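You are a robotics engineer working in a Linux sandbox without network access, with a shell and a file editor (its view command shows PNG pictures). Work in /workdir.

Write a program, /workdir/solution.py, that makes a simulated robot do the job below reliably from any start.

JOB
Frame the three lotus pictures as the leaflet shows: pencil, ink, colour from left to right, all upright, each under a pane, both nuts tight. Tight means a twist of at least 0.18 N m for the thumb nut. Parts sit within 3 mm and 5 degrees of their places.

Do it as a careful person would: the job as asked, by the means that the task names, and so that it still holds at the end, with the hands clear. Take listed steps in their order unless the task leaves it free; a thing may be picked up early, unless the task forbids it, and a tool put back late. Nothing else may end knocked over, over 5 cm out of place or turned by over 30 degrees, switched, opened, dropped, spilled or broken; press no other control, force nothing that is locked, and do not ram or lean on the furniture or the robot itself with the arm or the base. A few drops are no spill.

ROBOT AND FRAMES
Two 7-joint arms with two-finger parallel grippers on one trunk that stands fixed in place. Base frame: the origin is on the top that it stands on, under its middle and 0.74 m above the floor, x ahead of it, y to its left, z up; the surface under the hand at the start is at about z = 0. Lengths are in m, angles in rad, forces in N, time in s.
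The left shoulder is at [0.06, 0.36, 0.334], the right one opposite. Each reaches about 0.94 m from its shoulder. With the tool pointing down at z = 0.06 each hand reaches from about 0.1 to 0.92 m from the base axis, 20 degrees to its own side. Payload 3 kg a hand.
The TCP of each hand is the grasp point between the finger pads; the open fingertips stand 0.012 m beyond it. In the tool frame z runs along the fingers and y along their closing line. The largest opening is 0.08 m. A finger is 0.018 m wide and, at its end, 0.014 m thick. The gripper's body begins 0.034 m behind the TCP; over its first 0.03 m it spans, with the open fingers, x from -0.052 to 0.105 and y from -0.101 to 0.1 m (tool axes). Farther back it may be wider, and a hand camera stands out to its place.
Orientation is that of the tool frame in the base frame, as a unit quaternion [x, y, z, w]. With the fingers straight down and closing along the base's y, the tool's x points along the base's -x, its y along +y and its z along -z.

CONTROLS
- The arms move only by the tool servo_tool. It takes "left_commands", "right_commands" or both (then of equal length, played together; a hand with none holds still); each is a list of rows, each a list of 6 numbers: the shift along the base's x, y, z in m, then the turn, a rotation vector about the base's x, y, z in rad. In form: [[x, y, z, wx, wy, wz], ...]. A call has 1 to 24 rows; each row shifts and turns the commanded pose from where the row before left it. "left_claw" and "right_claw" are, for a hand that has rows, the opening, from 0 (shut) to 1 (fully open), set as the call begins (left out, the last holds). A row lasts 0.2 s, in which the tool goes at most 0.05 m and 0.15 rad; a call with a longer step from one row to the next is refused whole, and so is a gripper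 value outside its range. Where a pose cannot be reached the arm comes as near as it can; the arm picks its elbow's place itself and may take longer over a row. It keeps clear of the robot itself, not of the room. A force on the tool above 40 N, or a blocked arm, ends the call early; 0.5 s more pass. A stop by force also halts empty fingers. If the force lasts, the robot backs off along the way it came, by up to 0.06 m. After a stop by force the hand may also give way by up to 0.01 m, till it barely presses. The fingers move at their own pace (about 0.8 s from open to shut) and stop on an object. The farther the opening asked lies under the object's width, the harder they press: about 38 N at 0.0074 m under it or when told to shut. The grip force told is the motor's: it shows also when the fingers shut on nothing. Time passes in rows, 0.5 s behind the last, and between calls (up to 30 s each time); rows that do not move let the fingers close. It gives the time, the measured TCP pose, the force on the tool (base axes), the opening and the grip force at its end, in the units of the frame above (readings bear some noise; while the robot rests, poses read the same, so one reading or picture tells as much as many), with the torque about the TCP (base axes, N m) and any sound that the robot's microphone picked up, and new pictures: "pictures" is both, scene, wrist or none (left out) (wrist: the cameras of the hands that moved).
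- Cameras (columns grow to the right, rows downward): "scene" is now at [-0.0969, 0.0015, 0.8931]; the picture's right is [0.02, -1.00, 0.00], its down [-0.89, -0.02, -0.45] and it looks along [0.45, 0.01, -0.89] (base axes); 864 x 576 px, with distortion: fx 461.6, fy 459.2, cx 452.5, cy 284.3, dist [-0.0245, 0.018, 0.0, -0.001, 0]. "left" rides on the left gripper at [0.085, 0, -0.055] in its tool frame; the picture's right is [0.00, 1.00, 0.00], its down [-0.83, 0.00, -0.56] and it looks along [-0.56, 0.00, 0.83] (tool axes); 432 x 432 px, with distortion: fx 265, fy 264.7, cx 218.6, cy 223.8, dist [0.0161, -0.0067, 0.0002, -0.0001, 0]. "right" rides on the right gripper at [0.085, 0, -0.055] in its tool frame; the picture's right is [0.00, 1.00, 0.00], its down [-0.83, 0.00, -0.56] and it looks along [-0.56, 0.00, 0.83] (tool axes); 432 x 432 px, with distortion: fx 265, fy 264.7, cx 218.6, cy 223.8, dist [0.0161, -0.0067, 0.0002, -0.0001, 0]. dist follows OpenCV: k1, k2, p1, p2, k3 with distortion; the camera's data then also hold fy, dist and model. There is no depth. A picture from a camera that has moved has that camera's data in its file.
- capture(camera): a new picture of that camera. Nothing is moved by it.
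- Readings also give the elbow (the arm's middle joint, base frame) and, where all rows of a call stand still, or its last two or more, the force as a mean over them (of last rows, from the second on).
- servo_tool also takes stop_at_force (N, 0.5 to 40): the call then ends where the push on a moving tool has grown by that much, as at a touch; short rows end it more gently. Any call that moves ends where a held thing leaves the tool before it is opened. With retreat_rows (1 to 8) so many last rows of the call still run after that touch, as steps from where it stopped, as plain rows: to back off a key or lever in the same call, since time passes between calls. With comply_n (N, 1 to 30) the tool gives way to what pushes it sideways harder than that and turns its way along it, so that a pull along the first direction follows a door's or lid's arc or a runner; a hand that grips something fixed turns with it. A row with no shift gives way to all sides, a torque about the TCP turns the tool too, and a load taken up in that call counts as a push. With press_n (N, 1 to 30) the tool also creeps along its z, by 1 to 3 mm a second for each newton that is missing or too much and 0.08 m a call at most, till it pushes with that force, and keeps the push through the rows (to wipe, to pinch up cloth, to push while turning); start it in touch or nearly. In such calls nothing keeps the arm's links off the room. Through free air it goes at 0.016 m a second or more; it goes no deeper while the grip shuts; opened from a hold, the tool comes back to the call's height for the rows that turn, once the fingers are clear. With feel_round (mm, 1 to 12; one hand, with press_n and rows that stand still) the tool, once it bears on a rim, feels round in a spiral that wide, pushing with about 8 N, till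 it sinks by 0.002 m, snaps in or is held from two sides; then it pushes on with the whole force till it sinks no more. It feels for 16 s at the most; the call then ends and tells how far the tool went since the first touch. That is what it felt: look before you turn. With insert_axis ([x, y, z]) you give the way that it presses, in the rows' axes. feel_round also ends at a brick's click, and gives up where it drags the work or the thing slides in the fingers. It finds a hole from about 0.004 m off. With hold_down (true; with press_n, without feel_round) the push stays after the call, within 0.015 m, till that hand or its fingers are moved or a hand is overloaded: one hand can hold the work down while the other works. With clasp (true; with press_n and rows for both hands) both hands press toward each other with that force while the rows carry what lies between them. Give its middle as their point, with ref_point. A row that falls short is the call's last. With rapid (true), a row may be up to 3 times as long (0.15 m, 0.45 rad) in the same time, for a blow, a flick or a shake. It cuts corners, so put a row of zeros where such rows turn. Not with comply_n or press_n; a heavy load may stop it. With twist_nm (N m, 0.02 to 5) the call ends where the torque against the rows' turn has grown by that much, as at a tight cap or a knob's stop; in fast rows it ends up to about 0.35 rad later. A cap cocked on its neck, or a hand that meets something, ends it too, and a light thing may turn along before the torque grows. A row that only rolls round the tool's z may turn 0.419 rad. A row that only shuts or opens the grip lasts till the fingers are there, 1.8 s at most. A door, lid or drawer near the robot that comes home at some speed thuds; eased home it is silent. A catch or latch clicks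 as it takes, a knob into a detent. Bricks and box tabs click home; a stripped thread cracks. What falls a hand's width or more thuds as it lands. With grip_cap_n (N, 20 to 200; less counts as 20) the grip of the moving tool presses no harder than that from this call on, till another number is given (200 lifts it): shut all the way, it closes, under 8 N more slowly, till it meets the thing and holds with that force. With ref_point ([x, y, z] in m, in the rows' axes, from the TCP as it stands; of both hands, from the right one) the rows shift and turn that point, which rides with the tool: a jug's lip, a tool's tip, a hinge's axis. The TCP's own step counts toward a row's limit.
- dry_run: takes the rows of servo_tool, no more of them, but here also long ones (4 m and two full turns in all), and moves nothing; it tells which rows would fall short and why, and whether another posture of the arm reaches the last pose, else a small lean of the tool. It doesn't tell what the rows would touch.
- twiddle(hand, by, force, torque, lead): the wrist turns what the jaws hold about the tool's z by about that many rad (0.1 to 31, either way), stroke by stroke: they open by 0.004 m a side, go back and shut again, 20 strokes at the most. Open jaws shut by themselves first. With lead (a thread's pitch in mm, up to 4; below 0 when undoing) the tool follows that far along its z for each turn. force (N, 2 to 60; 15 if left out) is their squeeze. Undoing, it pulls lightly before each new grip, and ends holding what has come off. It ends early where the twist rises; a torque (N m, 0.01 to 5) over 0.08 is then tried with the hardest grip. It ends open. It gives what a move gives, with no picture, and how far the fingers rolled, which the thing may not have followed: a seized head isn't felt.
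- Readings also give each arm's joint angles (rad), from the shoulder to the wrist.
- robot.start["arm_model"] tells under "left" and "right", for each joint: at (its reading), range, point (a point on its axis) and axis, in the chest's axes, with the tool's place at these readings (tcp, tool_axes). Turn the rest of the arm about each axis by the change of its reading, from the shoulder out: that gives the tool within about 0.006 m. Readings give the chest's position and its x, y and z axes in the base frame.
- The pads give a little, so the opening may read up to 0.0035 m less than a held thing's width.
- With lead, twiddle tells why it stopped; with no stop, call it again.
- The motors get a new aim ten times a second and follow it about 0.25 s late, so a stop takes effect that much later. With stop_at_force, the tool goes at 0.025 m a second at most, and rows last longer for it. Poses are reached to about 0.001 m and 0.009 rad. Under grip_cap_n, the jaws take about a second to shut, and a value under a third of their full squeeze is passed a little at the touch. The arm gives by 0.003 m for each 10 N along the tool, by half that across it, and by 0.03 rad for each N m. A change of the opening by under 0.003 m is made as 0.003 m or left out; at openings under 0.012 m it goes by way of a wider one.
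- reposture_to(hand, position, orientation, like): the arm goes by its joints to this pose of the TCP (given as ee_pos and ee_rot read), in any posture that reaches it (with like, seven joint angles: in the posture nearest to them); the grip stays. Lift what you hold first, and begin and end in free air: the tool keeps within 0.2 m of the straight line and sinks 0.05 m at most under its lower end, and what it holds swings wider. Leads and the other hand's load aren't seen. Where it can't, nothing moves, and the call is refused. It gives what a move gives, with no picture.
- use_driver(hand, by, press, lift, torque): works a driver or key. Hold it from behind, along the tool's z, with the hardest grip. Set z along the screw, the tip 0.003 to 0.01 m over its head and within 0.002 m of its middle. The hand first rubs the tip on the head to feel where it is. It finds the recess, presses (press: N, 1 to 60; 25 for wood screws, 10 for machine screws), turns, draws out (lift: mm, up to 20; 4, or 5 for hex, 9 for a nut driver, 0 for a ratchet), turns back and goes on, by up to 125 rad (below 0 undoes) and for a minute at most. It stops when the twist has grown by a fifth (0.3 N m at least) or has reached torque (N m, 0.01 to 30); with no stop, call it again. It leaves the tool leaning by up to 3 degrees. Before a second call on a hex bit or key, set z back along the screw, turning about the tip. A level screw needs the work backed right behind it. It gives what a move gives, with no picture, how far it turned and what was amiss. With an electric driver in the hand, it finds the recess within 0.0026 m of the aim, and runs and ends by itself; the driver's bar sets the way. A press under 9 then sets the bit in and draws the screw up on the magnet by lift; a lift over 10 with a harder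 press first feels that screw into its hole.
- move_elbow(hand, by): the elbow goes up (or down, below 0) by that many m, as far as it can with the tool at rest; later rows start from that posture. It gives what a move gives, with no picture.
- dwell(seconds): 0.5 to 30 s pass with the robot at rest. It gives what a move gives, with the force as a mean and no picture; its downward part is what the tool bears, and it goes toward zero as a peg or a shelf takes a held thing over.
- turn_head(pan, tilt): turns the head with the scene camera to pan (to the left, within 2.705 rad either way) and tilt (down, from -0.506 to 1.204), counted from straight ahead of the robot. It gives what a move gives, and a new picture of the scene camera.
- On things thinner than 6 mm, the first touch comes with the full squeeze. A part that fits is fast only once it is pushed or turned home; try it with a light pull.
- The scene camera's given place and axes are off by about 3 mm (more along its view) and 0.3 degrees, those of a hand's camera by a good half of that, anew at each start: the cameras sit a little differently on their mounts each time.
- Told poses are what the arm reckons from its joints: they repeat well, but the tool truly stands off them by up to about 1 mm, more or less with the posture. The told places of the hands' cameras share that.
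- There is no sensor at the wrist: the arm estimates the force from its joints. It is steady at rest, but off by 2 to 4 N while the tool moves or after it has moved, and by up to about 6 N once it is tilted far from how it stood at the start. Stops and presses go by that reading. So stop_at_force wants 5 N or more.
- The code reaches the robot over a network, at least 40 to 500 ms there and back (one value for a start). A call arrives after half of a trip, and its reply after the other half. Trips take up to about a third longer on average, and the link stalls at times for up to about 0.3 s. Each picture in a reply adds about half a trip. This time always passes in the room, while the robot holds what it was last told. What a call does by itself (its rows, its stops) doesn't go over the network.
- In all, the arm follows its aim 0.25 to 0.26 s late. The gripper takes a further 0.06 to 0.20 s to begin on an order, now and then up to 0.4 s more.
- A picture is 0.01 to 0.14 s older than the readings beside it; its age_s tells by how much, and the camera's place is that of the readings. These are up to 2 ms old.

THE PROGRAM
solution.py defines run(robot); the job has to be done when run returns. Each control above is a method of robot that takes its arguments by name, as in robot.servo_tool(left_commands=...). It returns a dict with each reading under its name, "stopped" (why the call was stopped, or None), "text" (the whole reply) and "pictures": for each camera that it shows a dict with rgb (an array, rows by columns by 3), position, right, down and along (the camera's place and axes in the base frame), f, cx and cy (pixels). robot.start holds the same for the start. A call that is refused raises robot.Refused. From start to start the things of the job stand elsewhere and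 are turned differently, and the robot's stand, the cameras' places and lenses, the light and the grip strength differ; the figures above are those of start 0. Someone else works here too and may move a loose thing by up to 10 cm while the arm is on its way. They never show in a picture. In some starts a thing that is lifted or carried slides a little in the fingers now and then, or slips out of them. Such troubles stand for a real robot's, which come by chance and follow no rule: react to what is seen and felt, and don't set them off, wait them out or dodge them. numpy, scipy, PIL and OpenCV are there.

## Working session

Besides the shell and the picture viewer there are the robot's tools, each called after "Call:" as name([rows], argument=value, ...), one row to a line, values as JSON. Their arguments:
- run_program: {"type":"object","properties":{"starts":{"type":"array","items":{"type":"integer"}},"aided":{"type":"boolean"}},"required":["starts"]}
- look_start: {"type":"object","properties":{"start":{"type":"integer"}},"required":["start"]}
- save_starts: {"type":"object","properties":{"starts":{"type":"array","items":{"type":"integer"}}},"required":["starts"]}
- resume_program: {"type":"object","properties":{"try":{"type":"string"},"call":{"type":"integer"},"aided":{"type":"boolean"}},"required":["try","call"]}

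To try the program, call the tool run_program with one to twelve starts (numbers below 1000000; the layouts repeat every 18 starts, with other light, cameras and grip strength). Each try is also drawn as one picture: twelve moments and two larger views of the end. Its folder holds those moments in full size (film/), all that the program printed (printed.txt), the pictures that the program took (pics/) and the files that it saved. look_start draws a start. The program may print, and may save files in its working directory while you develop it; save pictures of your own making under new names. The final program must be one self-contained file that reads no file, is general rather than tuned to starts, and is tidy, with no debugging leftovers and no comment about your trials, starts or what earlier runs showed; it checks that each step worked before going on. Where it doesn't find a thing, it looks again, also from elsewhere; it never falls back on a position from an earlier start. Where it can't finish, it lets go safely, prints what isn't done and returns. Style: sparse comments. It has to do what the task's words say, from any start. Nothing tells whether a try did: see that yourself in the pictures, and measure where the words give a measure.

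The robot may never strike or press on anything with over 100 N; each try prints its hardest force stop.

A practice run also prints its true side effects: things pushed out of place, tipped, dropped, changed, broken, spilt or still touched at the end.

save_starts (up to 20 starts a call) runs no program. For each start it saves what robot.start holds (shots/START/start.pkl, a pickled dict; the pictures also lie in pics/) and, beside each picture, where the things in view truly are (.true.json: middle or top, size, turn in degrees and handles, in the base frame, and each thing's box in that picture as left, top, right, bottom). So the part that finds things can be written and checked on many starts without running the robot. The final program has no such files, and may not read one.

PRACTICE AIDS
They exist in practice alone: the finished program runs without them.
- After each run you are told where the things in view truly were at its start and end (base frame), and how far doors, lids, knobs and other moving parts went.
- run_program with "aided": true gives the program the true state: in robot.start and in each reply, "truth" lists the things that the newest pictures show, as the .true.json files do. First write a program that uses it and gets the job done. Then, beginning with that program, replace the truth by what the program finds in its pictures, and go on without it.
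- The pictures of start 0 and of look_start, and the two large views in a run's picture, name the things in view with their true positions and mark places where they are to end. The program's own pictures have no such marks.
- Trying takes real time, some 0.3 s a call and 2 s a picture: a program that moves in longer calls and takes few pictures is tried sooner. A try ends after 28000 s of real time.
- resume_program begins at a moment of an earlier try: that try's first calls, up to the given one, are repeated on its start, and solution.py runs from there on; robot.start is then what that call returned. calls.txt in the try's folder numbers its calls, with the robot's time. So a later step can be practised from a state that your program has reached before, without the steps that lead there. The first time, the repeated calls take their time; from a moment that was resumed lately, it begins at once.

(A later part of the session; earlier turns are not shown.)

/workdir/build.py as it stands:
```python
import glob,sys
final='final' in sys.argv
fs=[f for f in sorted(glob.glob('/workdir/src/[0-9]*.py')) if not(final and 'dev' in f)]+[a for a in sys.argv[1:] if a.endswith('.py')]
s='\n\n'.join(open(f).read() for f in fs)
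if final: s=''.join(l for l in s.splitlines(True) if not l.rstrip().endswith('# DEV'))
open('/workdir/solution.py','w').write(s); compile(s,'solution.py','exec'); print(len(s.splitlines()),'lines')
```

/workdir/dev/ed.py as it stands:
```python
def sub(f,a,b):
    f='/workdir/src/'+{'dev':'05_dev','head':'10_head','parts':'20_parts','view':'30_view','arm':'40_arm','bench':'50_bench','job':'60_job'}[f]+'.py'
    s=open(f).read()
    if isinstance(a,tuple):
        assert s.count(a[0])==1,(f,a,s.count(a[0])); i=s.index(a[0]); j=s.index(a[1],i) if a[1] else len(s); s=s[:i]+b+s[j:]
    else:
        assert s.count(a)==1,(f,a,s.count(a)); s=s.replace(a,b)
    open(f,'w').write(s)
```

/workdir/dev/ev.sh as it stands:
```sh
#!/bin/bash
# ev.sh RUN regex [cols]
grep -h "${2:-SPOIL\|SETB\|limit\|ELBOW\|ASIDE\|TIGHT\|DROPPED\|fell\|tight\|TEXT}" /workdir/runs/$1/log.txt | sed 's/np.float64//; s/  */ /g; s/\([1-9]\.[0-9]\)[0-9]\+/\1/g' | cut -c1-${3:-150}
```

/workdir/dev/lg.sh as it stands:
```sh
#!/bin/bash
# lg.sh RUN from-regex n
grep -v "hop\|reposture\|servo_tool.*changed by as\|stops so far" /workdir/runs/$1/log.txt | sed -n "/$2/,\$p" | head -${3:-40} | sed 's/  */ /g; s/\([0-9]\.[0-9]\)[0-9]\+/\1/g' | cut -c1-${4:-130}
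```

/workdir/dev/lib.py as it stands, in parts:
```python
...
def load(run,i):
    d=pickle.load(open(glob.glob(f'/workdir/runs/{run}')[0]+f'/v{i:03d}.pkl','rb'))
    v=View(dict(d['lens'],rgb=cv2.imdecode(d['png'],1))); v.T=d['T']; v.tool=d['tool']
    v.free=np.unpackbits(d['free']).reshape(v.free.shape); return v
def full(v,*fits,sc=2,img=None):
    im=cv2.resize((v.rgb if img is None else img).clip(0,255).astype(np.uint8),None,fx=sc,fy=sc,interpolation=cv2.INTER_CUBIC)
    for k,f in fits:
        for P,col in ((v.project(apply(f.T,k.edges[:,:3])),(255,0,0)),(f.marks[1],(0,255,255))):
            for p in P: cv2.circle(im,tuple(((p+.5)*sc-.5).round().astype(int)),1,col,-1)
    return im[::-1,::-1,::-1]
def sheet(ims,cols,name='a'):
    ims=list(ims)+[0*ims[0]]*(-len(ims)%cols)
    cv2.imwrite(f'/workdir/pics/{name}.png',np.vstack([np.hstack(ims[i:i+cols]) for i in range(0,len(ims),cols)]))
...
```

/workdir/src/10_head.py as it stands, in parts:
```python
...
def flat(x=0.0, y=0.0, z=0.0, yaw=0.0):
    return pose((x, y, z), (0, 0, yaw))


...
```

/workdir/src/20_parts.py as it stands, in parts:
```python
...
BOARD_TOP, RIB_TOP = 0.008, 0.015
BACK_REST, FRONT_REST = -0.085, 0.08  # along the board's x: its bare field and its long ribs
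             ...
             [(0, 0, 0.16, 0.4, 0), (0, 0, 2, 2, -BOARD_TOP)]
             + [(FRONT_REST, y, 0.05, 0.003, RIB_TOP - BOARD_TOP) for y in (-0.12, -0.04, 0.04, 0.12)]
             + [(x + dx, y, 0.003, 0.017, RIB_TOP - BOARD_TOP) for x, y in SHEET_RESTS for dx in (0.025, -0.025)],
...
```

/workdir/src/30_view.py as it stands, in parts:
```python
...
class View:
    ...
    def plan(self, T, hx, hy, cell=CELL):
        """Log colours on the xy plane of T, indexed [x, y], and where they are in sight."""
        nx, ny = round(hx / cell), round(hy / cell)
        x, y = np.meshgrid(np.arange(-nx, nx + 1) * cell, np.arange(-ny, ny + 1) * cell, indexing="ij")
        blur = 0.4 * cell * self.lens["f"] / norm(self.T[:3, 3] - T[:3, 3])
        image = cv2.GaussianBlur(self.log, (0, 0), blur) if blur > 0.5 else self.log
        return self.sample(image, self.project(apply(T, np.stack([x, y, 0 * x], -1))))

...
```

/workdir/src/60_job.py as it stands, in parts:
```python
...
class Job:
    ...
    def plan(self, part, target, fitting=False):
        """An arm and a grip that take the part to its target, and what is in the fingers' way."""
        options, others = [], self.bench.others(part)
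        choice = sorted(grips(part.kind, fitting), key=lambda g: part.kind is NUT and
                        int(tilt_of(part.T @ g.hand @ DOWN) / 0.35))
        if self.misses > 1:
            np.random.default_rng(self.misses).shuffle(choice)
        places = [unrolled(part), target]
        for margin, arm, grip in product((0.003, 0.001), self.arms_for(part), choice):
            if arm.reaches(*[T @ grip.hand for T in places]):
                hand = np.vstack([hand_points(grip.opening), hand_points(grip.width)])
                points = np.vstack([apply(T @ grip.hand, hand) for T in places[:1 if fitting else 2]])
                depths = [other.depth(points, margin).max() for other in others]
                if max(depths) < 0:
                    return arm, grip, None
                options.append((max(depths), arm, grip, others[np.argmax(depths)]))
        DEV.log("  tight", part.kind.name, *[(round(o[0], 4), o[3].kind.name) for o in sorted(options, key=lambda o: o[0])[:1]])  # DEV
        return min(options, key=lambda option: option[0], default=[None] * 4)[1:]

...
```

```bash
cd /workdir/dev && cat > t5.py <<'E'
from lib import *
v=load('019_start1',44)
c,s=v.plan(flat(.355+.08,.03,.015),.08,.16,.0005)
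im=np.clip((np.exp(c)-12)*2,0,255).astype(np.uint8).copy()
for y in (-.12,-.04,.04,.12): cv2.rectangle(im,(int(320+(y-.003)*2000),60),(int(320+(y+.003)*2000),260),(0,255,0),1)
sheet([cv2.resize(im[::-1,::-1,::-1][150:],None,fx=2,fy=2)],1)
E
python t5.py; ./lg.sh 021_start7 "TIGHT" 40 | grep -B8 "nut is not"
```

```text
[426 v56 922s] TIGHT 0.1
[433 v57 934s] sight left nut [374.2 389.0 20.9 0. -0.0 1.5] moved [ 0.2 3.0 -0.0 0. -0.0 1.5] 0.8
[433 v57 934s] BRING nut left
[435 v58 936s] best nut [377.0 388.7 17.7 184.6 -66.9 3.4] 0.5
[435 v58 936s] SETBACK the nut is not where it was
```

View /workdir/pics/a.png

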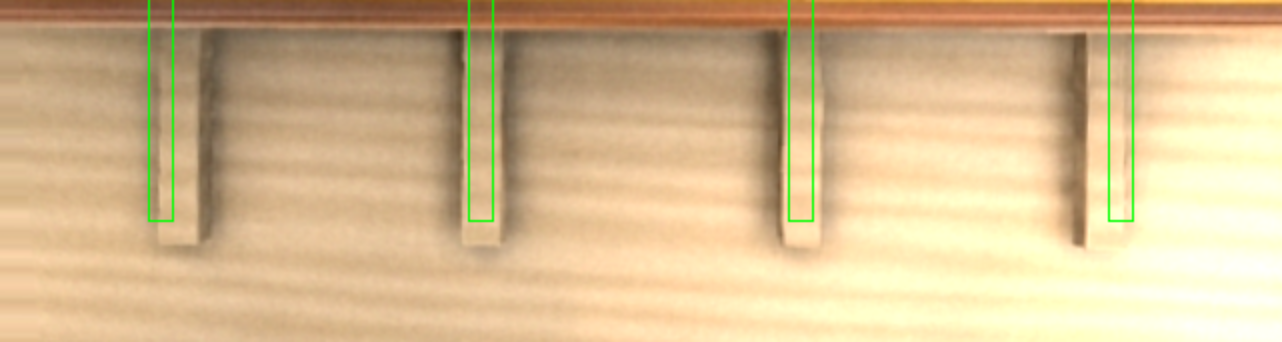

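```bash
cd /workdir/dev && cat > e1.py <<'E'
from ed import sub
sub('parts','(FRONT_REST, y, 0.05, 0.003, RIB_TOP - BOARD_TOP) for y in (-0.12, -0.04, 0.04, 0.12)','(FRONT_REST, y, 0.056, 0.005, RIB_TOP - BOARD_TOP) for y in (-0.116, -0.04, 0.04, 0.116)')
sub('job','product((0.003, 0.001),','product((0.003 if part.kind.sheet else 0.006, 0.001),')
E
python e1.py; cd ..; python build.py
```

```text
1294 lines
```

Call:
run_program(starts=[10,11,12,13])

```text
start 10: the program ran to its end; ended at 1025 s after 462 calls; force stops 0; side effects: none; picture: runs/022_start10/film.png
truly, at the start (base frame, m): frame back middle [0.207, 0.062, 0.029], turned 83.0 degrees; pencil picture middle [0.393, 0.295, 0.017], turned -90.0 degrees; acrylic pane middle [0.395, -0.135, 0.017], turned -90.0 degrees; ink picture middle [0.263, 0.4, 0.017], turned -90.0 degrees; acrylic pane middle [0.266, -0.24, 0.017], turned -90.0 degrees; colour picture middle [0.263, 0.295, 0.017], turned -90.0 degrees; acrylic pane middle [0.265, -0.135, 0.017], turned -90.0 degrees; frame front middle [0.429, 0.081, 0.02], turned -90.0 degrees; thumb nut middle [0.427, 0.443, 0.015], turned 81.0 degrees; thumb nut middle [0.395, -0.287, 0.015], turned -40.0 degrees; framing leaflet middle [0.626, 0.081, 0.133], turned -91.0 degrees; framing board middle [0.349, 0.08, 0.008], turned -90.0 degrees
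truly, at the end (base frame, m): frame back middle [0.266, 0.085, 0.029], turned 89.0 degrees; pencil picture middle [0.267, 0.165, 0.022], turned -91.0 degrees; acrylic pane middle [0.267, 0.165, 0.026], turned -91.0 degrees; ink picture middle [0.267, 0.085, 0.022], turned -91.0 degrees; acrylic pane middle [0.265, 0.005, 0.026], turned -91.0 degrees; colour picture middle [0.266, 0.005, 0.022], turned -91.0 degrees; acrylic pane middle [0.266, 0.085, 0.026], turned -91.0 degrees; frame front middle [0.266, 0.084, 0.032], turned -90.0 degrees; thumb nut middle [0.264, -0.047, 0.044], turned 60.0 degrees; thumb nut middle [0.267, 0.217, 0.044], turned -57.0 degrees
Setback: the nut is not tight yet
Setback: the nut is not tight yet
The pictures are framed.

start 11: the program ran to its end; ended at 1396 s after 671 calls; force stops 1, the hardest at 40 N; side effects: none; picture: runs/022_start11/film.png
truly, at the start (base frame, m): frame back middle [0.236, 0.033, 0.029], turned -87.0 degrees; pencil picture middle [0.357, 0.254, 0.017], turned -87.0 degrees; acrylic pane middle [0.376, -0.176, 0.017], turned -87.0 degrees; ink picture middle [0.222, 0.353, 0.017], turned -87.0 degrees; acrylic pane middle [0.25, -0.286, 0.017], turned -87.0 degrees; colour picture middle [0.227, 0.248, 0.017], turned -87.0 degrees; acrylic pane middle [0.246, -0.181, 0.017], turned -87.0 degrees; frame front middle [0.401, 0.041, 0.02], turned -87.0 degrees; thumb nut middle [0.376, 0.406, 0.015], turned 28.0 degrees; thumb nut middle [0.356, -0.262, 0.015], turned -88.0 degrees; framing leaflet middle [0.629, -0.018, 0.133], turned -92.0 degrees; framing board middle [0.321, 0.037, 0.008], turned -87.0 degrees
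truly, at the end (base frame, m): frame back middle [0.238, 0.034, 0.029], turned -87.0 degrees; pencil picture middle [0.235, 0.113, 0.022], turned -87.0 degrees; acrylic pane middle [0.234, 0.114, 0.026], turned -87.0 degrees; ink picture middle [0.238, 0.033, 0.022], turned -87.0 degrees; acrylic pane middle [0.251, -0.289, 0.017], turned -87.0 degrees; colour picture middle [0.242, -0.047, 0.022], turned -87.0 degrees; acrylic pane middle [0.379, -0.175, 0.017], turned -87.0 degrees; frame front middle [0.399, 0.04, 0.02], turned -86.0 degrees; thumb nut middle [0.377, 0.403, 0.015], turned 28.0 degrees; thumb nut middle [0.357, -0.264, 0.015], turned -88.0 degrees
Setback: the picture slipped out of the fingers
Setback: the left hand did not arrive (stopped in row 6 (left hand): the force on the tool passed its limit at 40 N (the readings are from after the stop); the commanded pose is now the measured one)
Setback: the pane slipped out of the fingers
Setback: the grip missed the pane
Setback: the grip missed the pane
Setback: the grip missed the pane
Setback: the grip missed the pane
Setback: the grip missed the pane
Setback: the grip missed the pane
Setback: the grip missed the pane
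Setback: the pane slipped out of the fingers
Setback: the grip missed the pane
Setback: the grip missed the pane
Setback: the grip missed the pane
Setback: the grip missed the pane
Setback: the pane slipped out of the fingers
Setback: the grip missed the pane
Setback: the grip missed the pane
Setback: something is in the way of the pane
Setback: something is in the way of the pane
Setback: something is in the way of the pane
Not done: pane, pane, frame front, thumb nut, thumb nut

start 12: the program ran to its end; ended at 1338 s after 612 calls; force stops 0; side effects: none; picture: runs/022_start12/film.png
truly, at the start (base frame, m): frame back middle [0.266, 0.035, 0.029], turned -90.0 degrees; pencil picture middle [0.396, 0.25, 0.017], turned -90.0 degrees; acrylic pane middle [0.397, -0.18, 0.017], turned -90.0 degrees; ink picture middle [0.265, 0.355, 0.017], turned -90.0 degrees; acrylic pane middle [0.268, -0.285, 0.017], turned -90.0 degrees; colour picture middle [0.266, 0.25, 0.017], turned -90.0 degrees; acrylic pane middle [0.267, -0.18, 0.017], turned -90.0 degrees; frame front middle [0.431, 0.035, 0.02], turned -90.0 degrees; thumb nut middle [0.358, 0.336, 0.015], turned 6.0 degrees; thumb nut middle [0.392, -0.239, 0.015], turned -34.0 degrees; framing leaflet middle [0.63, 0.026, 0.133], turned -91.0 degrees; framing board middle [0.351, 0.035, 0.008], turned -90.0 degrees
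truly, at the end (base frame, m): frame back middle [0.262, 0.032, 0.029], turned -91.0 degrees; pencil picture middle [0.264, 0.112, 0.022], turned -91.0 degrees; acrylic pane middle [0.263, 0.112, 0.026], turned -91.0 degrees; ink picture middle [0.263, 0.032, 0.022], turned -91.0 degrees; acrylic pane middle [0.261, -0.048, 0.026], turned -91.0 degrees; colour picture middle [0.261, -0.048, 0.022], turned -91.0 degrees; acrylic pane middle [0.262, 0.032, 0.026], turned -91.0 degrees; frame front middle [0.263, 0.031, 0.032], turned -91.0 degrees; thumb nut middle [0.265, 0.164, 0.044], turned -11.0 degrees; thumb nut middle [0.26, -0.1, 0.044], turned -46.0 degrees
The pictures are framed.

start 13: the program ran to its end; ended at 1000 s after 460 calls; force stops 0; side effects: none; picture: runs/022_start13/film.png
truly, at the start (base frame, m): frame back middle [0.266, -0.063, 0.029], turned -90.0 degrees; pencil picture middle [0.396, 0.152, 0.017], turned -90.0 degrees; acrylic pane middle [0.396, -0.278, 0.017], turned -90.0 degrees; ink picture middle [0.266, 0.257, 0.017], turned -90.0 degrees; acrylic pane middle [0.266, -0.383, 0.017], turned -90.0 degrees; colour picture middle [0.266, 0.152, 0.017], turned -90.0 degrees; acrylic pane middle [0.266, -0.278, 0.017], turned -90.0 degrees; frame front middle [0.431, -0.063, 0.02], turned -90.0 degrees; thumb nut middle [0.346, 0.336, 0.015], turned -167.0 degrees; thumb nut middle [0.373, -0.409, 0.015], turned 132.0 degrees; framing leaflet middle [0.631, 0.033, 0.133], turned -89.0 degrees; framing board middle [0.351, -0.063, 0.008], turned -90.0 degrees
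truly, at the end (base frame, m): frame back middle [0.264, -0.051, 0.029], turned -90.0 degrees; pencil picture middle [0.265, 0.029, 0.022], turned -90.0 degrees; acrylic pane middle [0.265, 0.029, 0.026], turned -90.0 degrees; ink picture middle [0.264, -0.051, 0.022], turned -90.0 degrees; acrylic pane middle [0.264, -0.131, 0.026], turned -90.0 degrees; colour picture middle [0.264, -0.131, 0.022], turned -90.0 degrees; acrylic pane middle [0.265, -0.051, 0.026], turned -90.0 degrees; frame front middle [0.264, -0.051, 0.032], turned -90.0 degrees; thumb nut middle [0.265, 0.081, 0.044], turned 173.0 degrees; thumb nut middle [0.263, -0.183, 0.044], turned 116.0 degrees
The pictures are framed.
```

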